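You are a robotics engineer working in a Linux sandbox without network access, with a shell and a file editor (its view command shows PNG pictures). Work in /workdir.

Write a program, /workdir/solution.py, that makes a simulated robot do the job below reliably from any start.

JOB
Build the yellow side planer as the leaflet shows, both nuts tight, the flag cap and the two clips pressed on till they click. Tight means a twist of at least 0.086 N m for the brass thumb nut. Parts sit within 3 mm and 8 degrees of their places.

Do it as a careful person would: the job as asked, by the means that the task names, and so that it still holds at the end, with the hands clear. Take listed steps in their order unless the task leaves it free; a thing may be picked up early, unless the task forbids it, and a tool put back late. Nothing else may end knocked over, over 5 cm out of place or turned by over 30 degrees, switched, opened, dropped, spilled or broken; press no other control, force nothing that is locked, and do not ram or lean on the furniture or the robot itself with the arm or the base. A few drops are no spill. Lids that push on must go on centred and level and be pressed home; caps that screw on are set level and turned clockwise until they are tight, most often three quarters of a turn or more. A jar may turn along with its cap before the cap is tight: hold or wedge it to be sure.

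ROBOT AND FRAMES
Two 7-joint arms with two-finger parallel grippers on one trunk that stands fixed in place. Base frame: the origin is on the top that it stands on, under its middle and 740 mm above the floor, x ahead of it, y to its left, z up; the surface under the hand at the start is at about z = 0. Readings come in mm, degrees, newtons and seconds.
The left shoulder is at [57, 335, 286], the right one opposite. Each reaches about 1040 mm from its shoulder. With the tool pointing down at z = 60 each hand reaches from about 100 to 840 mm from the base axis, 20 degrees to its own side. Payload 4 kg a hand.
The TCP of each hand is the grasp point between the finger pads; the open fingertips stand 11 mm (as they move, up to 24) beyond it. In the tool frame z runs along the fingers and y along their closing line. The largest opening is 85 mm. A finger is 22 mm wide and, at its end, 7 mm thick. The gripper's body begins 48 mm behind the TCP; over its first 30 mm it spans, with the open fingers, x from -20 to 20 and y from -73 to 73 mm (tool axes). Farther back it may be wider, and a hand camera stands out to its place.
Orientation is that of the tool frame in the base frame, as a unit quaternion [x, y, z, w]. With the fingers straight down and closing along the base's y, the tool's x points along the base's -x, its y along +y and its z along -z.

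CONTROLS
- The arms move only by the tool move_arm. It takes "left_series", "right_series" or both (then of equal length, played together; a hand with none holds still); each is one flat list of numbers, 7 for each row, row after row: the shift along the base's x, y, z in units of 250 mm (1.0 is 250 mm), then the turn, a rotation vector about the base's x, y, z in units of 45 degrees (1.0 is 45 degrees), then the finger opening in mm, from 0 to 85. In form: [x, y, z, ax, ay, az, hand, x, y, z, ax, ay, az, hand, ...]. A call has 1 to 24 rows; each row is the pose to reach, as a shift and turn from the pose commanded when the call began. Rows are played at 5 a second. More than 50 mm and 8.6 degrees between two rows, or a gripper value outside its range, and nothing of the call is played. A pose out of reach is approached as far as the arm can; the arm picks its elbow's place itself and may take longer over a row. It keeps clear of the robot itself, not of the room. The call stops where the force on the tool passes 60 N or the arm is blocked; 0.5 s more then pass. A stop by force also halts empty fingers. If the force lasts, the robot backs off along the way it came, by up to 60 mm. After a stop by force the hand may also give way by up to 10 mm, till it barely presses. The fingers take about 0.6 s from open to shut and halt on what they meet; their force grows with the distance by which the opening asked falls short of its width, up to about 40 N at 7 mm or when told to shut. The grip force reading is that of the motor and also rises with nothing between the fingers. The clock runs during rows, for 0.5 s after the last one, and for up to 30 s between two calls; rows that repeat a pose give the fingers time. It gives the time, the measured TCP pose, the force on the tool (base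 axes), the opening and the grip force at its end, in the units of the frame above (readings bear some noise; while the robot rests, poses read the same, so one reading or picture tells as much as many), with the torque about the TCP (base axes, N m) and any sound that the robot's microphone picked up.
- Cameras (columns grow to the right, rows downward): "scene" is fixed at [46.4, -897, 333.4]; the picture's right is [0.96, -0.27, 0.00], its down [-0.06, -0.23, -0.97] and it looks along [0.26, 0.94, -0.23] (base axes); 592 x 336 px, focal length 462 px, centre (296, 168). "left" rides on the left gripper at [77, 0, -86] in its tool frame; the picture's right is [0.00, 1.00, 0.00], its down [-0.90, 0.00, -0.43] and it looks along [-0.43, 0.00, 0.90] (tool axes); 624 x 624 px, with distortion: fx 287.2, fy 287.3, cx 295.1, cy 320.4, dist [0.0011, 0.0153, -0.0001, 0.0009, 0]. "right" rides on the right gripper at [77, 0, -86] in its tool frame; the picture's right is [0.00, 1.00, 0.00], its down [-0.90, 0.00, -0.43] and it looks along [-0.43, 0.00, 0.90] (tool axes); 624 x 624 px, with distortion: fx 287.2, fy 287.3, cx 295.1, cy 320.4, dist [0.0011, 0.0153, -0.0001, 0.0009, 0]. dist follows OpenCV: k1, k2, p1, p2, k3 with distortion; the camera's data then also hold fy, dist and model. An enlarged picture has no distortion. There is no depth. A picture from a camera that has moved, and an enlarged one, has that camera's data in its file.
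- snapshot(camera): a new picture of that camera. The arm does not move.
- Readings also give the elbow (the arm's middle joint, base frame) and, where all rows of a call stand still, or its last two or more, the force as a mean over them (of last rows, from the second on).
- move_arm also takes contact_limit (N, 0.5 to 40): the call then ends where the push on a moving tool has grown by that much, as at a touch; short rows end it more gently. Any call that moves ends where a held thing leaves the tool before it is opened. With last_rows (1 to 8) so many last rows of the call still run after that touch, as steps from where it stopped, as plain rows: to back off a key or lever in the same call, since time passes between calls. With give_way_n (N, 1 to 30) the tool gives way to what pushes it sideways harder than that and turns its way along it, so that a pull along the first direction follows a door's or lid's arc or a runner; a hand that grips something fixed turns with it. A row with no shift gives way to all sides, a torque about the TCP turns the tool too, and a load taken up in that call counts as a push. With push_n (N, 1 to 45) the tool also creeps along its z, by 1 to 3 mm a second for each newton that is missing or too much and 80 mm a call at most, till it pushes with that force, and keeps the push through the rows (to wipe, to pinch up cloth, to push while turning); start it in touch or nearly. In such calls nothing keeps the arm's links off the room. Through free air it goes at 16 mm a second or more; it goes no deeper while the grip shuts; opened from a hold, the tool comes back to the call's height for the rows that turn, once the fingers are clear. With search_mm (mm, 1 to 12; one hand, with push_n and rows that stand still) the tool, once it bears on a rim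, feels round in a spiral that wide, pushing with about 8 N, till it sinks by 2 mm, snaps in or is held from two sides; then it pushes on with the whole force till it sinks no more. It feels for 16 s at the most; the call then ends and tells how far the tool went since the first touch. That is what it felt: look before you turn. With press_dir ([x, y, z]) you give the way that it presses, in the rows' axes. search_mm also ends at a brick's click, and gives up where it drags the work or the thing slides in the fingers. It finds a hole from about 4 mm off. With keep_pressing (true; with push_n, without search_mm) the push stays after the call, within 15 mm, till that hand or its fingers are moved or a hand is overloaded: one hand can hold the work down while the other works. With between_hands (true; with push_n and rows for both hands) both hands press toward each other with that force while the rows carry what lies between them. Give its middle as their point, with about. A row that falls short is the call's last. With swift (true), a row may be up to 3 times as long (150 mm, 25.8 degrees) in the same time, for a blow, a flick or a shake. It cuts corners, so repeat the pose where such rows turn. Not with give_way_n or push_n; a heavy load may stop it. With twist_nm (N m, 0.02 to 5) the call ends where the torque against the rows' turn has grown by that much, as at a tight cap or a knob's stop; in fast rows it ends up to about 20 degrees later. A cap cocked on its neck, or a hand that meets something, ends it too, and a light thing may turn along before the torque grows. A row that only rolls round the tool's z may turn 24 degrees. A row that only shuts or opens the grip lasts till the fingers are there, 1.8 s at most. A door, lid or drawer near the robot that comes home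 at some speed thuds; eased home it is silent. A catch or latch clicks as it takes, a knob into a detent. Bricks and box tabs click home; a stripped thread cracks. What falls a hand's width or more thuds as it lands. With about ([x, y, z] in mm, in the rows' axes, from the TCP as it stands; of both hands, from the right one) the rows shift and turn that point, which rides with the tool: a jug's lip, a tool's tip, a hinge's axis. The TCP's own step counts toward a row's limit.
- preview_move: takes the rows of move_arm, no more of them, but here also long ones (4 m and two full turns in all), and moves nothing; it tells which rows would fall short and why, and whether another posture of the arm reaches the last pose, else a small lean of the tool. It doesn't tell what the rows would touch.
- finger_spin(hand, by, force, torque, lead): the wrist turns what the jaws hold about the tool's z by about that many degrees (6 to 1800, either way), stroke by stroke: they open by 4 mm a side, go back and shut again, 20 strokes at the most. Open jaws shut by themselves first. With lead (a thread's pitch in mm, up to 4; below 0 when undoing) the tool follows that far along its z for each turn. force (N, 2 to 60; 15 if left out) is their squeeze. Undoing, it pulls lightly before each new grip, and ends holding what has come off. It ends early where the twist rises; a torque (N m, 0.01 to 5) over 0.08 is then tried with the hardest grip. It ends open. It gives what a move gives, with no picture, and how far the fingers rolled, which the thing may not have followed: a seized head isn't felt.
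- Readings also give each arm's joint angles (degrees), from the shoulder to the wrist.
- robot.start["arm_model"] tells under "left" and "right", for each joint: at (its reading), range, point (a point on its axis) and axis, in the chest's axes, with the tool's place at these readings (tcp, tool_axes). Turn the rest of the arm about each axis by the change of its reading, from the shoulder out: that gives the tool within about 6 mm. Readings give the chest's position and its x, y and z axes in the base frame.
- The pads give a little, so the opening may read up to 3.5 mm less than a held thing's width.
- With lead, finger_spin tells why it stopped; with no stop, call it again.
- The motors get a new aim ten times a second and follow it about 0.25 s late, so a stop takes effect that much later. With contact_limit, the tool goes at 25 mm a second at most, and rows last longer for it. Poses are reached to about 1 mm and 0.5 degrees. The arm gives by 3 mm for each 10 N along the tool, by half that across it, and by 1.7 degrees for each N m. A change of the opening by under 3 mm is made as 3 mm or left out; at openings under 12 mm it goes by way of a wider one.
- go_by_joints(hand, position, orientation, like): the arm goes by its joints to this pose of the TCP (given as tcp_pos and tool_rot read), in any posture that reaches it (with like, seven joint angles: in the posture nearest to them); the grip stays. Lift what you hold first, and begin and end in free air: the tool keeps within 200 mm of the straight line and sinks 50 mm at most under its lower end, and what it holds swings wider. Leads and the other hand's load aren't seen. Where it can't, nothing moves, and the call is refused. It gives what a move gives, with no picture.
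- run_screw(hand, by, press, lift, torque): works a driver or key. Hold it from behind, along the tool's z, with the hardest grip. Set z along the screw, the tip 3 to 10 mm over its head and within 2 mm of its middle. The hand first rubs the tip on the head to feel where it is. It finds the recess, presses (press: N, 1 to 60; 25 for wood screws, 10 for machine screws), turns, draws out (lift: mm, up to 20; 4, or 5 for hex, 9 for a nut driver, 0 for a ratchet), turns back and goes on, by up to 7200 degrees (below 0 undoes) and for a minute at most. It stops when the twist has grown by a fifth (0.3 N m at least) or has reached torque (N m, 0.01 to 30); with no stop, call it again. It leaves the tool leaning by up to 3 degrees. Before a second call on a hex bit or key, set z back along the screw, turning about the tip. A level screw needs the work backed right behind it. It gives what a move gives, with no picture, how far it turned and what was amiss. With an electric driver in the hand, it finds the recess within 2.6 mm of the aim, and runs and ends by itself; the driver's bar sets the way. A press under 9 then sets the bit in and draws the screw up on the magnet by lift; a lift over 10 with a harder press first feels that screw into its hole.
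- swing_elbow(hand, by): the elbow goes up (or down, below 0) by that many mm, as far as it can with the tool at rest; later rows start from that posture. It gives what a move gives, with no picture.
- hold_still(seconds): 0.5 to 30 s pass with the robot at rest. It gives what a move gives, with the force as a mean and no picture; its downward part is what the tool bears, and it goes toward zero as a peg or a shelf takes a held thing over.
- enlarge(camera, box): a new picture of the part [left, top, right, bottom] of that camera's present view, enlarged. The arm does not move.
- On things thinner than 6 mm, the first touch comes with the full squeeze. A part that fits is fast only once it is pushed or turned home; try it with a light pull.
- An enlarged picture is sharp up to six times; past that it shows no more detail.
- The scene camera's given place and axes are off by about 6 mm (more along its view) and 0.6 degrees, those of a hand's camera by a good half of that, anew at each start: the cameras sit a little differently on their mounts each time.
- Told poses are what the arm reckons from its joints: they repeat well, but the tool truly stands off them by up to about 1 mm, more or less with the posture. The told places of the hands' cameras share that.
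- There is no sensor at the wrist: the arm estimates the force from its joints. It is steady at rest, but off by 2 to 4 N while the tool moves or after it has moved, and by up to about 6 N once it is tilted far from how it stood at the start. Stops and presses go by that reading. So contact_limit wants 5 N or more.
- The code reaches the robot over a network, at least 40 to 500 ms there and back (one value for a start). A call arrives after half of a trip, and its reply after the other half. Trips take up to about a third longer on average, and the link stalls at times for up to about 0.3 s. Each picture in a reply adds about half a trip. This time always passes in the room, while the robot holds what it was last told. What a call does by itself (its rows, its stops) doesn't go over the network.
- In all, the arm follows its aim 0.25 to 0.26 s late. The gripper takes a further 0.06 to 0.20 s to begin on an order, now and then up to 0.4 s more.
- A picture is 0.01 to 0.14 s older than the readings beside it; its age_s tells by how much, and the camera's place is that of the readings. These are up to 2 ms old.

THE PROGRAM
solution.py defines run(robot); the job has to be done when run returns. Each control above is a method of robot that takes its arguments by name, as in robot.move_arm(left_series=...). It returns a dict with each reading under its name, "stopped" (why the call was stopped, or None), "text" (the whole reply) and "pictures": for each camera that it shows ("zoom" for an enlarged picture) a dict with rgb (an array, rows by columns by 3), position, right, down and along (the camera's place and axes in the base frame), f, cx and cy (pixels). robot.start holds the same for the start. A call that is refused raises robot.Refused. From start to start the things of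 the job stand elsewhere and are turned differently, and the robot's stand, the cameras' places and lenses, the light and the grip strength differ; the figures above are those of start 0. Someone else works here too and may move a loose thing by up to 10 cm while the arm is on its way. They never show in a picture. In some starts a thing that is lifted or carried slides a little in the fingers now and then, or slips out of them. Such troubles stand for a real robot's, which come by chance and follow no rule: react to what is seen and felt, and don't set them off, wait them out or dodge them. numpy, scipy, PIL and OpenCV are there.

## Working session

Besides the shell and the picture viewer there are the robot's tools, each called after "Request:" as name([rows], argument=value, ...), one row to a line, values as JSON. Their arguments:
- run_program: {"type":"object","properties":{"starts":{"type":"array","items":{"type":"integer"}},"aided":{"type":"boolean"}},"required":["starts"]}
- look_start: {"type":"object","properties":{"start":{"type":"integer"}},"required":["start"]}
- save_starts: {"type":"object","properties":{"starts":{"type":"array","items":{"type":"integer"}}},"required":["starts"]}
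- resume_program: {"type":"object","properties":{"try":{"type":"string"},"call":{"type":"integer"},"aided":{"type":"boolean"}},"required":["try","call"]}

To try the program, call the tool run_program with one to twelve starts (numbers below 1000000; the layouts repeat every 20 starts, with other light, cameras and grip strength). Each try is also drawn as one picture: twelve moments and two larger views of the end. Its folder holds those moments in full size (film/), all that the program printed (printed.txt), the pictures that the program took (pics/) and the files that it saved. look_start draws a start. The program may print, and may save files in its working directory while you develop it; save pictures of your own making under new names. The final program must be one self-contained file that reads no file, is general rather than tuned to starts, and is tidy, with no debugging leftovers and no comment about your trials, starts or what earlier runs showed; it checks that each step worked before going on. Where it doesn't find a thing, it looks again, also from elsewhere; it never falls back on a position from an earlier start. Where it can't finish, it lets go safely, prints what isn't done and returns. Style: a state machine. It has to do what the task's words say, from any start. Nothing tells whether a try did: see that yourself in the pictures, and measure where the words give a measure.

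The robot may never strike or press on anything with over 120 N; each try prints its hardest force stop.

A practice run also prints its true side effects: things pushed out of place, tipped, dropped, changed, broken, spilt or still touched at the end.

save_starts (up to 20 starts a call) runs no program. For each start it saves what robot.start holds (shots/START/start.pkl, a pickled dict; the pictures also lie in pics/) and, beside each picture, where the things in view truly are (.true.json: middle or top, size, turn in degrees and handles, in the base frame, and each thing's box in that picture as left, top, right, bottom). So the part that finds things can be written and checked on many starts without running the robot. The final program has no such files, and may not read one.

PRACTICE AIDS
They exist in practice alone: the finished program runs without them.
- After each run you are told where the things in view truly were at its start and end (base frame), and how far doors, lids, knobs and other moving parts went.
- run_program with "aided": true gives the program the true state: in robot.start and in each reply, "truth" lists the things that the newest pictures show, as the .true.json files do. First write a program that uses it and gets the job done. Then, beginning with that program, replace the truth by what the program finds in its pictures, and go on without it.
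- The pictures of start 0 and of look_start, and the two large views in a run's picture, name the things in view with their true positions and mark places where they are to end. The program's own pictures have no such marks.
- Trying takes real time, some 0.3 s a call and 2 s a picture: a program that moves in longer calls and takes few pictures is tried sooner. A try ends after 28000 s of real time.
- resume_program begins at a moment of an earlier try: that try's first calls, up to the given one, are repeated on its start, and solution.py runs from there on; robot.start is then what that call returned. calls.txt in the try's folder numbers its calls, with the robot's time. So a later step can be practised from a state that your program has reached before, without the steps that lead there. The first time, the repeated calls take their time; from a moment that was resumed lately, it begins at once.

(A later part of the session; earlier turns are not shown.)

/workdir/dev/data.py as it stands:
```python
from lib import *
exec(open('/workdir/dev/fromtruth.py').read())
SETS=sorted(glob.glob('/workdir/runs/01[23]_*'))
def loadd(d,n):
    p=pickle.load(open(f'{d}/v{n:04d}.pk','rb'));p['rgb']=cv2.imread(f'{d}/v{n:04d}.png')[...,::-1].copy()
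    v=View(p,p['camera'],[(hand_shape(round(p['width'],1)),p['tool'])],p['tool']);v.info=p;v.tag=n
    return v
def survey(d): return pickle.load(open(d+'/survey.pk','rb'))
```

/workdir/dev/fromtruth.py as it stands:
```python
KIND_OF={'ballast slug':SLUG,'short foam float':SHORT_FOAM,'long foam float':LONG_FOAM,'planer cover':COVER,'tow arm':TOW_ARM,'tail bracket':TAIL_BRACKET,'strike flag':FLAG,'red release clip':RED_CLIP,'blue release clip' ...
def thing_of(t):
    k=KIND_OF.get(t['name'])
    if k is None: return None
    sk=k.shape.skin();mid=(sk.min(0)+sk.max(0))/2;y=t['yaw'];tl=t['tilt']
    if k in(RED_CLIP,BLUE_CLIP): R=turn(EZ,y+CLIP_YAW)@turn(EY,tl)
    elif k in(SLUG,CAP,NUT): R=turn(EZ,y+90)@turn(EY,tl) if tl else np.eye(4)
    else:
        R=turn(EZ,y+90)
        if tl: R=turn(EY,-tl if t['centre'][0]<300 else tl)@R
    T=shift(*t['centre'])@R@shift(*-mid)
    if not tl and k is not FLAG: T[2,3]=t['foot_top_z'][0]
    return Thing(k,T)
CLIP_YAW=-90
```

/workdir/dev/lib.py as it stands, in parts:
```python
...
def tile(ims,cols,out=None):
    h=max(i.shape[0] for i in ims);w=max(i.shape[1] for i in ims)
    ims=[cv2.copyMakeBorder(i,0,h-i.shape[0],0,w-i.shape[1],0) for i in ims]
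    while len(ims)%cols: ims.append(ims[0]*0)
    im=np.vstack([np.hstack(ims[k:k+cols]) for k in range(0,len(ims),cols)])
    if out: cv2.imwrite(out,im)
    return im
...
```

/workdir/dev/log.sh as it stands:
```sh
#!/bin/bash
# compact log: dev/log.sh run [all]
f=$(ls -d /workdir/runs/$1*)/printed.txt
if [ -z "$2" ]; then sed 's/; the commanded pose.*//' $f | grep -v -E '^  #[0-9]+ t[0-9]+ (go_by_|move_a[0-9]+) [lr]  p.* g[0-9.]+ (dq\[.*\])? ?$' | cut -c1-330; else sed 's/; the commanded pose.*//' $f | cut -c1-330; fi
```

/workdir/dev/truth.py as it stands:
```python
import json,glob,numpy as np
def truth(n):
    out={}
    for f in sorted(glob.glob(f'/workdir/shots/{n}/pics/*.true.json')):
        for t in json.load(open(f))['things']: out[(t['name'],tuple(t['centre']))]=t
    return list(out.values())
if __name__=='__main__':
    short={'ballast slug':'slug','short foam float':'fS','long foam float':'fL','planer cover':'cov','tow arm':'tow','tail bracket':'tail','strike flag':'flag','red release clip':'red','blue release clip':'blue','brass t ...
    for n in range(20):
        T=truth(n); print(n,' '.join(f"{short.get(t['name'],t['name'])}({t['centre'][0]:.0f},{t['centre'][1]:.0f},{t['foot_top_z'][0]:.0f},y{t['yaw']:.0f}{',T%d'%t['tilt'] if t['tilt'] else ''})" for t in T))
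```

View /workdir/start0/pics/000_right.png

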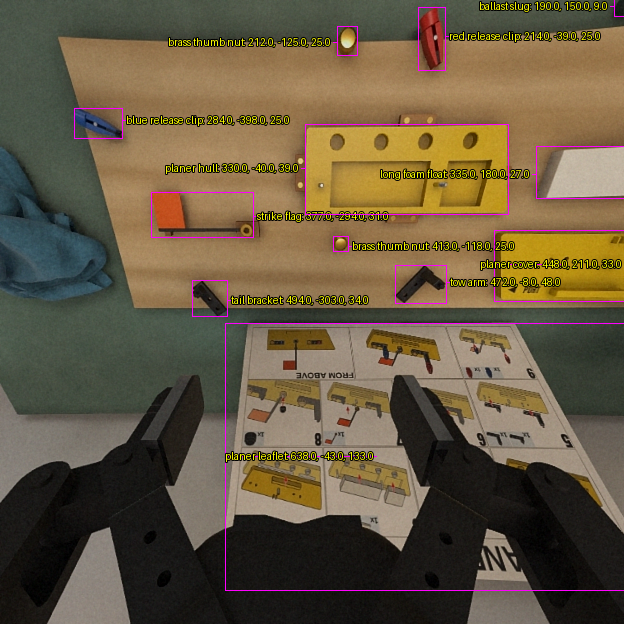

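```bash
cd /workdir && cat > dev/t_full.py <<'E'
from data import *
ims=[]
for d in SETS[:3]:
    s=survey(d)
    for a in('left','right'):
        v=loadd(d,s['idx']['full',a]);ims.append(cv2.resize(v.picture['rgb'][...,::-1],(520,520)));print(v.size,v.f)
tile([ims[0],ims[2],ims[4],ims[1],ims[3],ims[5]],3,'v/a.png')
E
python3 dev/t_full.py; ls v | head -50; python3 dev/truth.py | cut -c1-520
```

```text
[624 624] 293.4
[624 624] 293.4
[624 624] 293.4
[624 624] 293.4
[624 624] 293.4
[624 624] 293.4
a.png
all0.png
all1.png
allsc.png
b.png
leaflet.png
m.png
p1.txt
p2.txt
0 slug(190,150,0,y-174) slug(196,221,0,y10) slug(282,214,18,y62) fS(335,300,18,y-90) fL(335,180,18,y-90) cov(448,211,18,y89) tow(472,-8,18,y-37) tail(494,-303,18,y35) flag(377,-294,26,y-180) red(214,-39,17,y115,T90) blue(284,-398,17,y159,T91) nut(413,-118,18,y-86) nut(212,-125,18,y117) cap(152,-14,0,y167) hull(330,-40,18,y-90) leaf(638,-43,0,y-90)
1 slug(319,222,18,y-146) slug(382,238,18,y179) slug(272,219,18,y-54) slug(387,270,18,y113) fS(335,350,18,y-90) fL(167,275,0,y-108) cov(455,255,18,y-90) tow(465,-63,18,y58) tail(509,-350,18,y93) flag(376,-244,26,y-180) red(198,-248,-1,y-97,T125) blue(167,-292,-1,y-87,T91) nut(415,44,18,y72) nut(195,-57,0,y-10) cap(200,-132,0,y-107) leaf(627,0,0,y-89)
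2 slug(316,235,18,y55) slug(135,206,0,y-176) slug(121,242,0,y23) slug(117,209,0,y3) fS(129,122,0,y-163) fL(286,148,18,y113) cov(405,155,18,y-90) tow(446,-279,18,y-91) tail(450,-396,18,y-37) flag(327,-344,26,y-180) red(134,-161,-1,y-106,T91) blue(176,-424,17,y-132,T91) nut(374,-200,18,y14) nut(112,-255,0,y137) cap(179,-239,18,y109) leaf(575,-90,0,y-90)
3 slug(336,299,18,y-156) slug(125,147,0,y52) slug(204,254,18,y26) slug(167,241,18,y103) fS(285,300,18,y-90) fL(285,180,18,y-90) cov(405,205,18,y-90) tow(436,-162,18,y-98) tail(441,-310,18,y43) flag(326,-294,26,y-180) red(149,-71,-1,y-95,T126) blue(221,-340,17,y-23,T91) nut(397,-144,18,y-143) nut(204,-145,18,y1) cap(277,-267,18,y136) leaf(574,-44,0,y-90)
4 slug(168,150,0,y-2) slug(273,238,18,y59) slug(152,217,0,y-84) fS(335,300,18,y-90) fL(335,180,18,y-90) cov(455,205,18,y-90) tow(321,-199,18,y-4) tail(315,-346,18,y-60) flag(377,-294,26,y-180) red(178,-275,-1,y137,T91) blue(193,-380,-2,y-117,T116) nut(400,11,18,y-171) nut(224,-164,18,y-176) cap(245,-196,18,y-54) leaf(638,-84,0,y-90) hull(330,-40,18,y-90)
5 slug(384,283,18,y97) slug(180,300,0,y-161) slug(355,204,18,y-2) slug(242,319,18,y128) fS(151,186,0,y10) fL(258,198,18,y-179) cov(455,255,18,y-90) tow(479,-161,18,y-73) tail(494,-246,18,y-165) flag(377,-244,26,y-180) red(237,-49,17,y-130,T91) blue(150,-337,-1,y162,T91) nut(448,-18,18,y57) nut(183,-94,0,y-51) cap(201,-247,0,y-35) hull(330,10,18,y-90)
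6 slug(380,139,18,y95) slug(177,100,0,y-95) slug(237,138,18,y-166) slug(316,236,18,y-167) fS(171,163,0,y51) fL(335,130,18,y-90) cov(455,155,18,y-90) tow(452,-104,18,y-13) tail(441,-397,18,y62) flag(377,-344,26,y-180) red(193,-249,-1,y-117,T92) blue(291,-399,17,y73,T91) nut(470,-241,18,y72) nut(177,-200,0,y90) cap(151,-316,0,y-149) leaf(625,-90,0,y-90)
7 slug(291,239,18,y-79) slug(340,195,18,y29) slug(218,271,18,y-70) slug(166,181,0,y-9) fS(172,343,0,y-144) fL(333,335,18,y103) cov(455,255,18,y-90) tow(425,-44,18,y56) tail(499,-284,18,y-17) flag(376,-244,26,y-180) red(168,-31,-1,y112,T91) blue(288,-330,17,y-81,T91) nut(492,-129,18,y-7) nut(173,87,0,y119) cap(214,-10,18,y-63) leaf(636,-7,0,y-90)
8 slug(277,286,18,y-90) slug(173,262,0,y-23) slug(152,202,0,y142) slug(223,281,18,y178) fS(335,300,18,y-90) fL(335,180,18,y-90) cov(455,205,18,y-90) tow(414,-159,18,y98) tail(298,-414,18,y129) flag(377,-294,26,y-180) red(251,-254,17,y-35,T91) blue(160,-380,-1,y131,T92) nut(325,-220,18,y-90) nut(173,-204,0,y-178) cap(236,22,18,y-148) leaf(637,-63,0,y-91)
9 slug(188,233,0,y-23) slug(319,186,18,y-43) fS(335,350,18,y-90) fL(335,259,18,y-172) cov(455,255,18,y-90) tow(489,-211,18,y-94) tail(445,-328,18,y-146) flag(377,-244,26,y-180) red(173,-1,-1,y19,T91) blue(221,-319,17,y-115,T92) nut(398,19,18,y-5) nut(166,-141,0,y169) cap(183,86,0,y111) hull(330,10,18,y-90) planer project board(360,10,0,y-90) leaf(634,-5,0,y-91)
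10 slug(193,242,0,y179) slug(201,349,0,y-37) slug(236,338,18,y-180) slug(201,286,0,y171) fS(306,331,18,y9) fL(321,233,18,y-90) cov(450,287,18,y84) tow(487,41,18,y88) tail(309,-314,18,y81) flag(376,-244,26,y-180) red(259,-56,17,y140,T91) blue(199,-363,-1,y-102,T92) nut(443,-76,18,y-27) nut(261,-93,18,y-96) cap(182,-262,0,y73) hull(330,10,18,y-90)
11 slug(198,252,0,y57) slug(388,284,18,y21) slug(174,313,0,y39) slug(263,285,18,y69) fS(318,342,18,y-173) fL(335,230,18,y-90) cov(455,255,18,y-90) tow(461,-181,18,y26) tail(504,-315,18,y39) flag(376,-244,26,y-180) red(240,-72,17,y90,T91) blue(186,-329,-1,y-139,T91) nut(459,103,18,y156) nut(173,-197,0,y65) cap(220,-226,18,y-122) leaf(630,4,0,y-89)
12 slug(331,290,18,y162) slug(166,219,18,y-123) slug(144,291,0,y24) slug(165,184,18,y173) fS(104,212,0,y-16) fL(285,180,18,y-90) cov(405,205,18,y-90) tow(407,-176,18,y43) tail(486,-406,0,y1,T22) flag(326,-294,26,y-180) red(216,-253,17,y-10,T91) blue(142,-378,-1,y150,T91) nut(351,51,18,y-148) nut(104,-171,0,y-139) cap(138,-215,0,y50) leaf(586,-60,0,y-90)
13 slug(387,203,18,y172) slug(153,143,0,y-141) slug(188,189,0,y-147) slug(259,229,18,y150) fS(235,294,18,y88) fL(333,140,18,y-3) cov(455,205,18,y-90) tow(479,-44,18,y-116) tail(463,-307,18,y141) flag(377,-294,26,y-180) red(171,-245,-1,y-64,T91) blue(185,-378,-1,y162,T91) nut(478,-118,18,y-56) nut(158,-188,0,y75) cap(235,-4,18,y174) leaf(624,-70,0,y-90)
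14 slug(192,292,0,y140) slug(201,190,0,y79) slug(164,233,0,y23) fS(223,243,18,y86) fL(318,178,18,y93) cov(455,205,18,y-90) tow(416,19,18,y99) tail(345,-382,18,y-177) flag(376,-294,26,y-180) red(187,-208,-1,y-108,T92) blue(184,-371,-1,y96,T91) nut(404,-107,18,y91) nut(231,-307,18,y-27) leaf(628,-53,0,y-90) hull(330,-40,18,y-90) planer project board(360,-40,0,y-90)
15 slug(176,277,-3,y89,T90) slug(389,199,18,y11) slug(182,345,0,y175) slug(336,189,18,y-43) fS(269,341,18,y178) fL(164,202,0,y-180,T10) cov(455,255,18,y-90) tow(414,-148,18,y166) tail(493,-359,18,y-13) flag(377,-244,26,y-180) red(316,-238,17,y-62,T91) blue(269,-303,17,y23,T91) nut(491,-87,18,y-112) nut(259,-17,18,y-84) cap(177,-78,-3,y-85,T90) leaf(629,43,0,y-90)Traceback (most recent call last):
  File "/workdir/dev/truth.py", line 10, in <module>
    T=truth(n); print(n,' '.join(f"{short.get(t['name'],t['name'])}({t['centre'][0]:.0f},{t['centre'][1]:.0f},{t['foot_top_z'][0]:.0f},y{t['yaw']:.0f}{',T%d'%t['tilt'] if t['tilt'] else ''})" for t in T))
                        ~~~~~~~~^^^^^^^^^^^^^^^^^^^^^^^^^^^^^^^^^^^^^^^^^^^^^^^^^^^^^^^^^^^^^^^^^^^^^^^^^^^^^^^^^^^^^^^^^^^^^^^^^^^^^^^^^^^^^^^^^^^^^^^^^^^^^^^^^^^^^^^^^^^^^^^^^^^^^^^^^^^^^^^^^^^^^^^^^^^
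  File "/workdir/dev/truth.py", line 10, in <genexpr>
    T=truth(n); print(n,' '.join(f"{short.get(t['name'],t['name'])}({t['centre'][0]:.0f},{t['centre'][1]:.0f},{t['foot_top_z'][0]:.0f},y{t['yaw']:.0f}{',T%d'%t['tilt'] if t['tilt'] else ''})" for t in T))
                                                                                                               ~^^^^^^^^^^^^^^
KeyError: 'foot_top_z'
```

View /workdir/v/a.png

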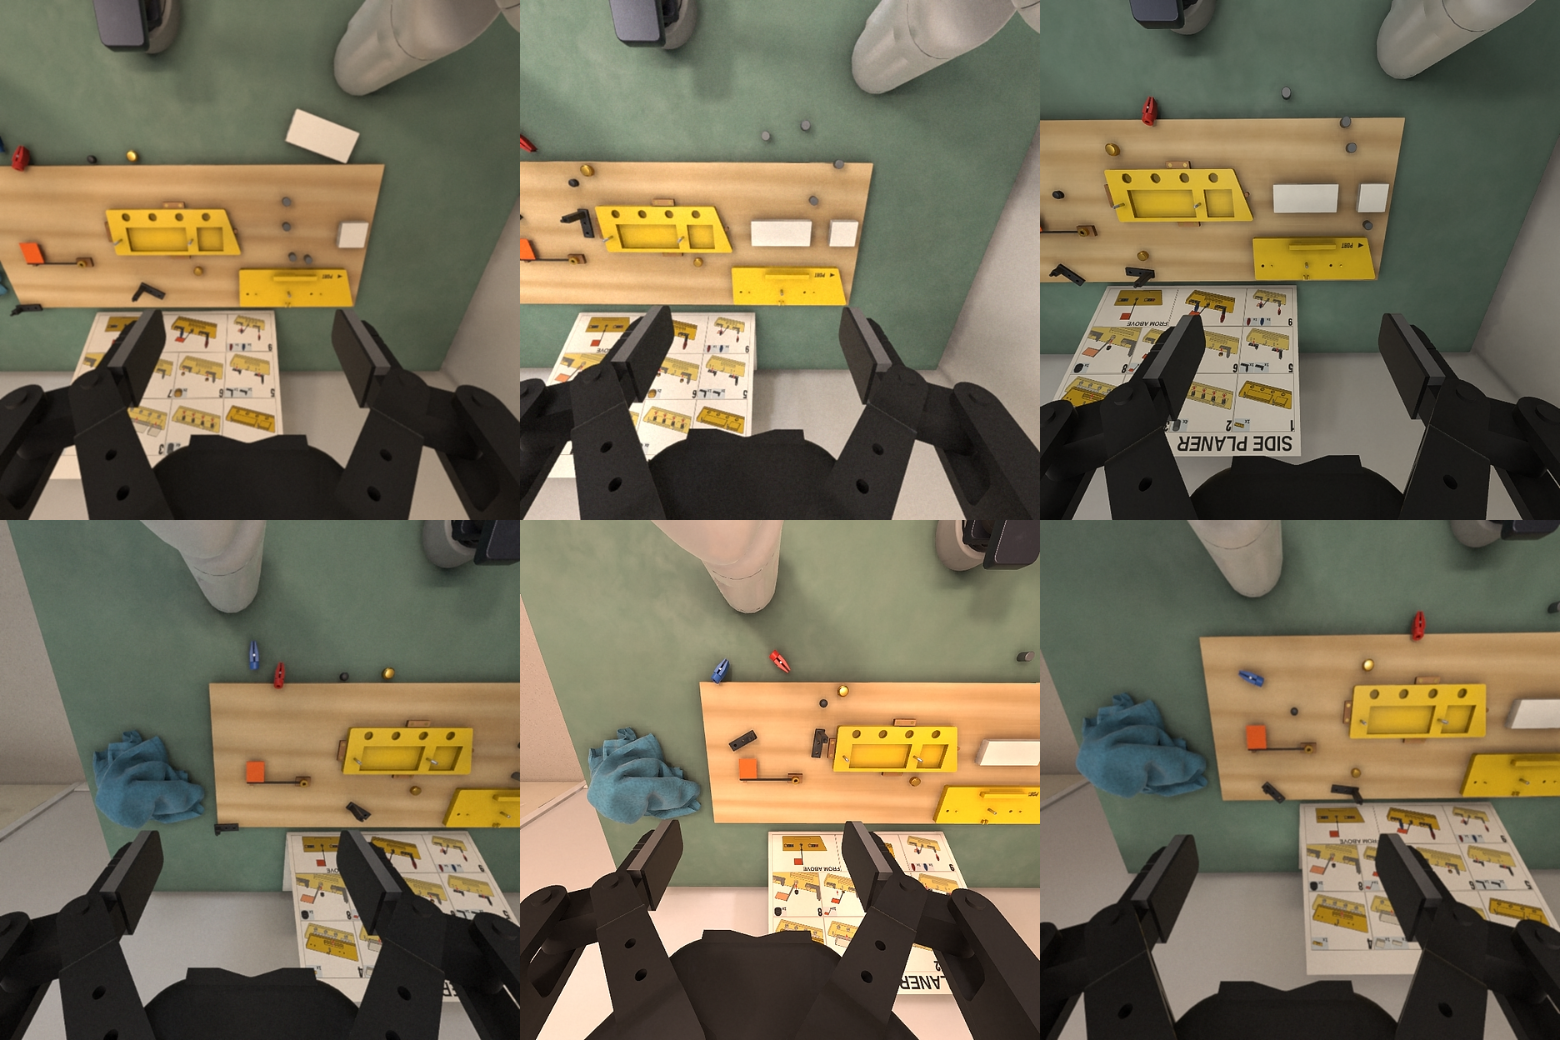

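```bash
cd /workdir && cat runs/0*/printed.txt | grep -o -E "g[0-9.]+ (dq\[[^]]*\])? .*" | sed -E 's/^g[0-9.]+ (dq\[[^]]*\])? //; s/-?[0-9]+(\.[0-9]+)?/N/g' | sort | uniq -c | sort -rn | cut -c1-420 | head -30; grep -n -A12 "contact_limit" runs/011*/printed.txt | head -20 | cut -c1-300; cat runs/011*/printed.txt | head -14 | cut -c1-250
```

```text
    338 
     13 fingers rolled: N | strokes: N
      8 stopped in row N (right hand): the force on the tool changed by as much as was asked; the commanded pose now lies on the row's line, as far along as the tool got
      4 stopped in row N (left hand): the force on the tool changed by as much as was asked; the commanded pose now lies on the row's line, as far along as the tool got
      3 fingers rolled: N | strokes: N | stopped: the twist at the wrist rose to the torque asked for
      2 heard: snap
      2 fingers rolled: N | strokes: N | stopped: the grip shut on nothing
      1 stopped in row N (left hand): the torque grew by the amount asked; the commanded pose is now the measured one
      1 stopped in row N (left hand): the held thing left the tool; the commanded pose is now the measured one
  #1 t849 move_a3 r  p[337.9 -58.2  84.8] F[-1.1  1.1  6.6] M[-0.47, 0.05, 0.02] w13.6 g39.5  
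  #2 t850 move_a3 r  p[337.9 -58.1  84.7] F[-1.9  1.2 12.8] M[-0.48, 0.08, 0.02] w13.6 g39.7  
  #3 t852 move_a3 r  p[337.9 -58.1  84.6] F[-3.3 -0.1 19.6] M[-0.52, 0.1, 0.02] w13.6 g39.9  
  #4 t853 move_a3 r  p[337.8 -58.1  83.9] F[-4.  -1.4 25.4] M[-0.43, 0.12, -0.01] w13.6 g40.1  heard: snap
{'stopped': None, 'time': 853.2, 'heard': 'snap', 'pictures': {}}
   TRUTH [('strike flag', [391.0, -79.0, 48.0], [53.0, 123.0, 9.0], -92.0, 2, [43.0, 54.0]), ('flag cap', [338.0, -59.0, 60.0], [14.0, 13.0, 12.0], 167.0, 0, [54.0, 66.0])]
  #6 t855 move_a3 r  p[337.8 -58.1  83.7] F[0.2 1.7 2.5] M[-0.36, 0.16, -0.05] w13.6 g40.0  
  #7 t856 move_a1 r  p[337.4 -58.1  82.5] F[0.7 1.4 0.2] M[-0.23, 0.15, 0.05] w24.5 g0.1  
  #8 t857 move_a2 r  p[337.3 -58.7 133.1] F[ 0.6  0.8 -1.9] M[-0.19, 0.14, -0.07] w24.5 g0.2  
   TRUTH [('strike flag', [391.0, -79.0, 48.0], [53.0, 123.0, 9.0], -92.0, 2, [43.0, 54.0]), ('flag cap', [338.0, -59.0, 60.0], [14.0, 13.0, 12.0], 167.0, 0, [54.0, 66.0])]
  #10 t865 go_by_ r  p[ 419.8 -143.   141.8] F[-1.3  0.3 -3.9] M[0.23, 0.34, 0.09] w24.5 g0.0 dq[ 0.3 -0.2  0.5 -0.1 -0.1  0.3  0.1] 
  #13 t867 move_a3 r  p[ 420.3 -143.   221.4] F[-2.5 -0.2 -2.2] M[0.32, -0.05, -0.28] w24.5 g0.0  
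Traceback (most recent call last):
```

```bash
cd /workdir && dev/log.sh 010 | head -70 | cut -c1-230
```

```text
[('flag', array([ 377., -294.,   31.])), ('red clip', array([214., -39.,  25.])), ('thumb nut', array([ 413. , -118. ,   24.2])), ('flag cap', array([152., -14.,   6.])), ('blue clip', array([ 284., -398.,   25.]))]
== thumb nut right 0.3 lean 0 early 0.0 open 30.0
   pre thumb nut [ 0.7  0.1  0.  -0.  -0.  -0. ] 0.9 113
  #7 t641 move_a5 r {'contact_limit': 10} p[ 413.7 -117.9   48.6] F[ 0.8  0.4 -0.5] M[-0.17, 0.1, 0.01] w29.4 g0.1  
   held vs plan [-0.1 -0.   0.3  0.1 -0.1 -0.2]
   posture [  49.    31.     1.1  106.3   -1.1   43.1 -138.2] predicted [  49.5   31.     1.8  106.7   -1.4   42.5 -138. ]
   inhand [-0.1  0.  -0.2  0.  -0.   0. ] 0.91 95 free [ 0.1  0.  -0.6  0.2 -0.3 -0. ]
   base [ 0.5  0.3 -0.6  0.  -0.  -0. ] 0.99 187
   err above [-0.5 -0.5 -0.7 -0.1  0.3  0. ]
  #13 t649 move_a5 r {'contact_limit': 6} p[344.2  -9.9  85.5] F[-0.2  1.3 -0.4] M[-0.24, -0.04, 0.07] w17.1 g40.0  stopped in row 5 (right hand): the force on the tool changed by as much as was asked
   down True [-0.1 -0.   5.1  0.   0.2  0. ]
left 5.1030646435073095 rise 7.8174483478182
  #27 t750 finger r {'by': 60, 'force': 15, 'torque': 0.18, 'lead': 0.8} p[343.8  -9.7  77.2] F[-0.2  1.3 -0.2] M[-0.22, 0.07, -0.13] w27.6 g0.0  fingers rolled: 60.0 | strokes: 1
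   TRUTH [('brass thumb nut', [344.0, -9.0, 58.0], [18.0, 17.0, 13.0], -60.0, 0, [51.0, 64.0]), ('brass thumb nut', [341.0, -147.0, 57.0], [18.0, 17.0, 13.0], 72.0, 0, [51.0, 64.0])]
  #30 t760 finger r {'by': 60, 'force': 15, 'torque': 0.18, 'lead': 0.8} p[343.9  -9.5  78.2] F[ 1.4  0.6 -0.2] M[-0.06, 0.33, -0.02] w26.4 g0.0  fingers rolled: 60.0 | strokes: 1
   TRUTH [('brass thumb nut', [344.0, -9.0, 58.0], [18.0, 17.0, 13.0], -120.0, 0, [51.0, 64.0]), ('brass thumb nut', [341.0, -147.0, 57.0], [18.0, 17.0, 13.0], 72.0, 0, [51.0, 64.0])]
  #33 t770 finger r {'by': 60, 'force': 15, 'torque': 0.18, 'lead': 0.8} p[344.2  -9.5  77.9] F[ 0.7  0.8 -1.6] M[-0.22, 0.3, -0.05] w27.6 g0.0  fingers rolled: 60.0 | strokes: 1
   TRUTH [('brass thumb nut', [344.0, -9.0, 58.0], [18.0, 17.0, 13.0], -180.0, 0, [51.0, 64.0]), ('brass thumb nut', [341.0, -147.0, 57.0], [18.0, 17.0, 13.0], 72.0, 0, [51.0, 64.0])]
  #36 t780 finger r {'by': 60, 'force': 15, 'torque': 0.18, 'lead': 0.8} p[343.9  -9.6  77.6] F[-0.5  0.7 -1.2] M[-0.16, -0.07, -0.17] w27.6 g0.0  fingers rolled: 60.0 | strokes: 1
   TRUTH [('brass thumb nut', [344.0, -9.0, 58.0], [18.0, 17.0, 13.0], 120.0, 0, [51.0, 64.0]), ('brass thumb nut', [341.0, -147.0, 57.0], [18.0, 17.0, 13.0], 72.0, 0, [51.0, 64.0])]
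  #39 t789 finger r {'by': 60, 'force': 15, 'torque': 0.18, 'lead': 0.8} p[344.1  -9.6  77.9] F[0.7 1.7 0. ] M[-0.19, 0.14, -0.13] w26.4 g0.0  fingers rolled: 60.0 | strokes: 1
   TRUTH [('brass thumb nut', [344.0, -9.0, 57.0], [18.0, 17.0, 13.0], 60.0, 0, [51.0, 64.0]), ('brass thumb nut', [341.0, -147.0, 57.0], [18.0, 17.0, 13.0], 72.0, 0, [51.0, 64.0])]
   seated [-0.1  0.5  1.4 -0.2 -0.2  0. ] 0.87 120
== flag right 0.4 lean 0 early 0.0 open 26.5
   pre flag [-0.1  1.5 -0.1  0.1 -0.  -0. ] 0.72 272
  #49 t810 move_a5 r {'contact_limit': 10} p[ 396.1 -238.3   53.9] F[0.1 1.4 0.6] M[-0.1, 0.06, 0.2] w26.4 g0.1  
   held vs plan [-0.  -0.2 -0.2 -0.   0.1 -0.1]
   posture [ 27.1  29.5 -23.5 113.8  17.9  40.1 117.3] predicted [ 27.4  29.7 -23.1 113.8  17.7  39.9 117.6]
   inhand [-0.2  0.2 -0.1  0.   1.8  0.2] 0.88 221 free [ 1.   0.2 -1.9  0.6  2.5  0.2]
   base [ 0.1  1.4 -0.6 -0.   0.  -0.8] 0.97 266
   err above [-0.3 -0.1 -0.5  0.1 -0.1  0.4]
  #56 t824 move_a8 r {'contact_limit': 8} p[336.3 -58.8  72.4] F[-0.7  2.6  0.7] M[-0.4, 0.08, 0.07] w16.1 g39.7  stopped in row 8 (right hand): the force on the tool changed by as much as was asked
   down True [-0.4 -0.2  1.3  0.1 -0.1  0.2]
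   inhand [ 0.   0.  -0.   0.   0.8  0. ] 0.84 228 free [ 1.6  0.  -2.3  0.2  1.5  0. ]
   seated [ 0.4 -0.2 -1.  -0.3  1.4 -0.1] 0.77 245
   TRUTH [('strike flag', [391.0, -79.0, 47.0], [53.0, 123.0, 9.0], -92.0, 6, [39.0, 55.0]), ('flag cap', [152.0, -14.0, 6.0], [14.0, 13.0, 12.0], 167.0, 0, [0.0, 12.0])]
CALL 61
== flag cap right 0.3 lean 0 early 0.0 open 25.5
   pre flag cap [-0.5  0.9  0.   0.  -0.   0. ] 0.89 87
  #67 t839 move_a5 r {'contact_limit': 10} p[151.  -13.2  29.3] F[0.8 1.8 0.2] M[-0.39, 0.18, 0.12] w25.7 g0.0  
   held vs plan [-0.4  0.   0.1 -0.1 -0.2 -0.2]
   posture [ 45.2  26.7   1.6 114.3  -1.   39.1  90.9] predicted [ 43.8  27.   -0.2 114.1  -0.1  39.   90.2]
   inhand [-0.4  0.1 -0.2  0.  -0.2  0. ] 0.89 79 free [-1.3  0.1  1.  -0.  -1.2  0. ]
   base [ 0.6  0.8 -1.2  0.  -0.1 -0.6] 0.9 257
   err above [ 0.2 -0.1 -0.3 -0.1  0.1 -0. ]
  #73 t848 move_a5 r {'contact_limit': 6} p[337.7 -58.4  84.7] F[-0.1  2.1  0.3] M[-0.44, 0.02, 0.02] w13.6 g40.1  stopped in row 5 (right hand): the force on the tool changed by as much as was asked
   down True [-0.1  0.4  2.8 -0.1  0.1 -0. ]
   inhand [ 0.2  0.2  0.1 -0.  -0.1 -0. ] 0.86 80 free [ 2.6 -0.4 -2.7  2.1  0.7 -0. ]
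   TRUTH [('strike flag', [391.0, -79.0, 47.0], [53.0, 123.0, 9.0], -92.0, 6, [39.0, 55.0]), ('flag cap', [338.0, -60.0, 61.0], [14.0, 13.0, 12.0], 167.0, 0, [55.0, 67.0])]
  #76 t851 move_a16 r {'contact_limit': 15} p[337.8 -58.1  84.7] F[0.5 1.5 1.7] M[-0.34, 0.18, -0.08] w13.6 g40.2  stopped in row 8 (right hand): the force on the tool changed by as much as was asked
press 15 [ 0.   0.7  2.8 -0.1  0.1 -0. ]
   inhand [ 0.   0.1  0.1  0.  -0.3 -0. ] 0.88 80 free [ 1.5 -0.3 -1.5  1.5 -0.4 -0. ]
   TRUTH [('strike flag', [391.0, -79.0, 47.0], [53.0, 123.0, 9.0], -92.0, 6, [39.0, 55.0]), ('flag cap', [338.0, -59.0, 61.0], [14.0, 13.0, 12.0], 167.0, 0, [55.0, 67.0])]
  #80 t857 move_a16 r {'contact_limit': 30} p[337.7 -57.9  84.5] F[-4.4 -1.  23.6] M[-0.48, 0.12, 0.03] w13.6 g39.9  
press 30 [-0.1  0.9  2.6  0.  -0.   0.1]
   inhand [-0.  -0.   0.1  0.  -0.5 -0. ] 0.9 80 free [-0.2 -0.   0.2  0.2 -2.  -0. ]
   TRUTH [('strike flag', [391.0, -80.0, 47.0], [53.0, 123.0, 9.0], -92.0, 6, [39.0, 55.0]), ('flag cap', [338.0, -59.0, 61.0], [14.0, 13.0, 12.0], 167.0, 0, [55.0, 67.0])]
  #84 t863 move_a16 r {'contact_limit': 40} p[337.6 -58.2  84.6] F[-2.6 -1.9 15.3] M[-0.35, 0.24, 0.0] w13.6 g39.5  
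press 40 [-0.2  0.6  2.7  0.1 -0.2  0.1]
   inhand [-0.  -0.   0.1  0.  -0.5 -0. ] 0.9 79 free [-0.5 -0.   0.7  0.2 -1.2 -0. ]
   TRUTH [('strike flag', [391.0, -80.0, 47.0], [53.0, 123.0, 9.0], -92.0, 6, [39.0, 55.0]), ('flag cap', [338.0, -59.0, 61.0], [14.0, 13.0, 12.0], 167.0, 0, [55.0, 67.0])]
   seated [0.1 0.1 2.4 0.8 0.  0. ] 0.81 85
   TRUTH [('strike flag', [391.0, -80.0, 47.0], [53.0, 123.0, 9.0], -92.0, 6, [39.0, 55.0]), ('flag cap', [338.0, -59.0, 61.0], [14.0, 13.0, 12.0], -173.0, 0, [55.0, 67.0])]
CALL 91
== red clip right 3.6 lean 30 early 0.0 open 27.0
   pre red clip [ 0.1  0.2 -0.  -0.   0.  -0.2] 0.95 202
  #97 t878 move_a5 r {'contact_limit': 10} p[219.7 -36.2  45.8] F[ 1.   3.1 -1.5] M[-0.51, 0.2, 0.41] w27.3 g0.0  
   held vs plan [-0.1  0.  -0.1 -0.  -0.1  0. ]
   posture [ 84.2  41.3  -8.6 123.   81.8  66.9  17.4] predicted [ 84.5  41.5  -7.9 122.7  81.5  66.5  17.5]
   inhand [-0.3  0.1 -0.1 -0.   0.1  0.1] 0.94 166 free [-0.6  0.1  0.2 -0.1  0.7 -0. ]
```

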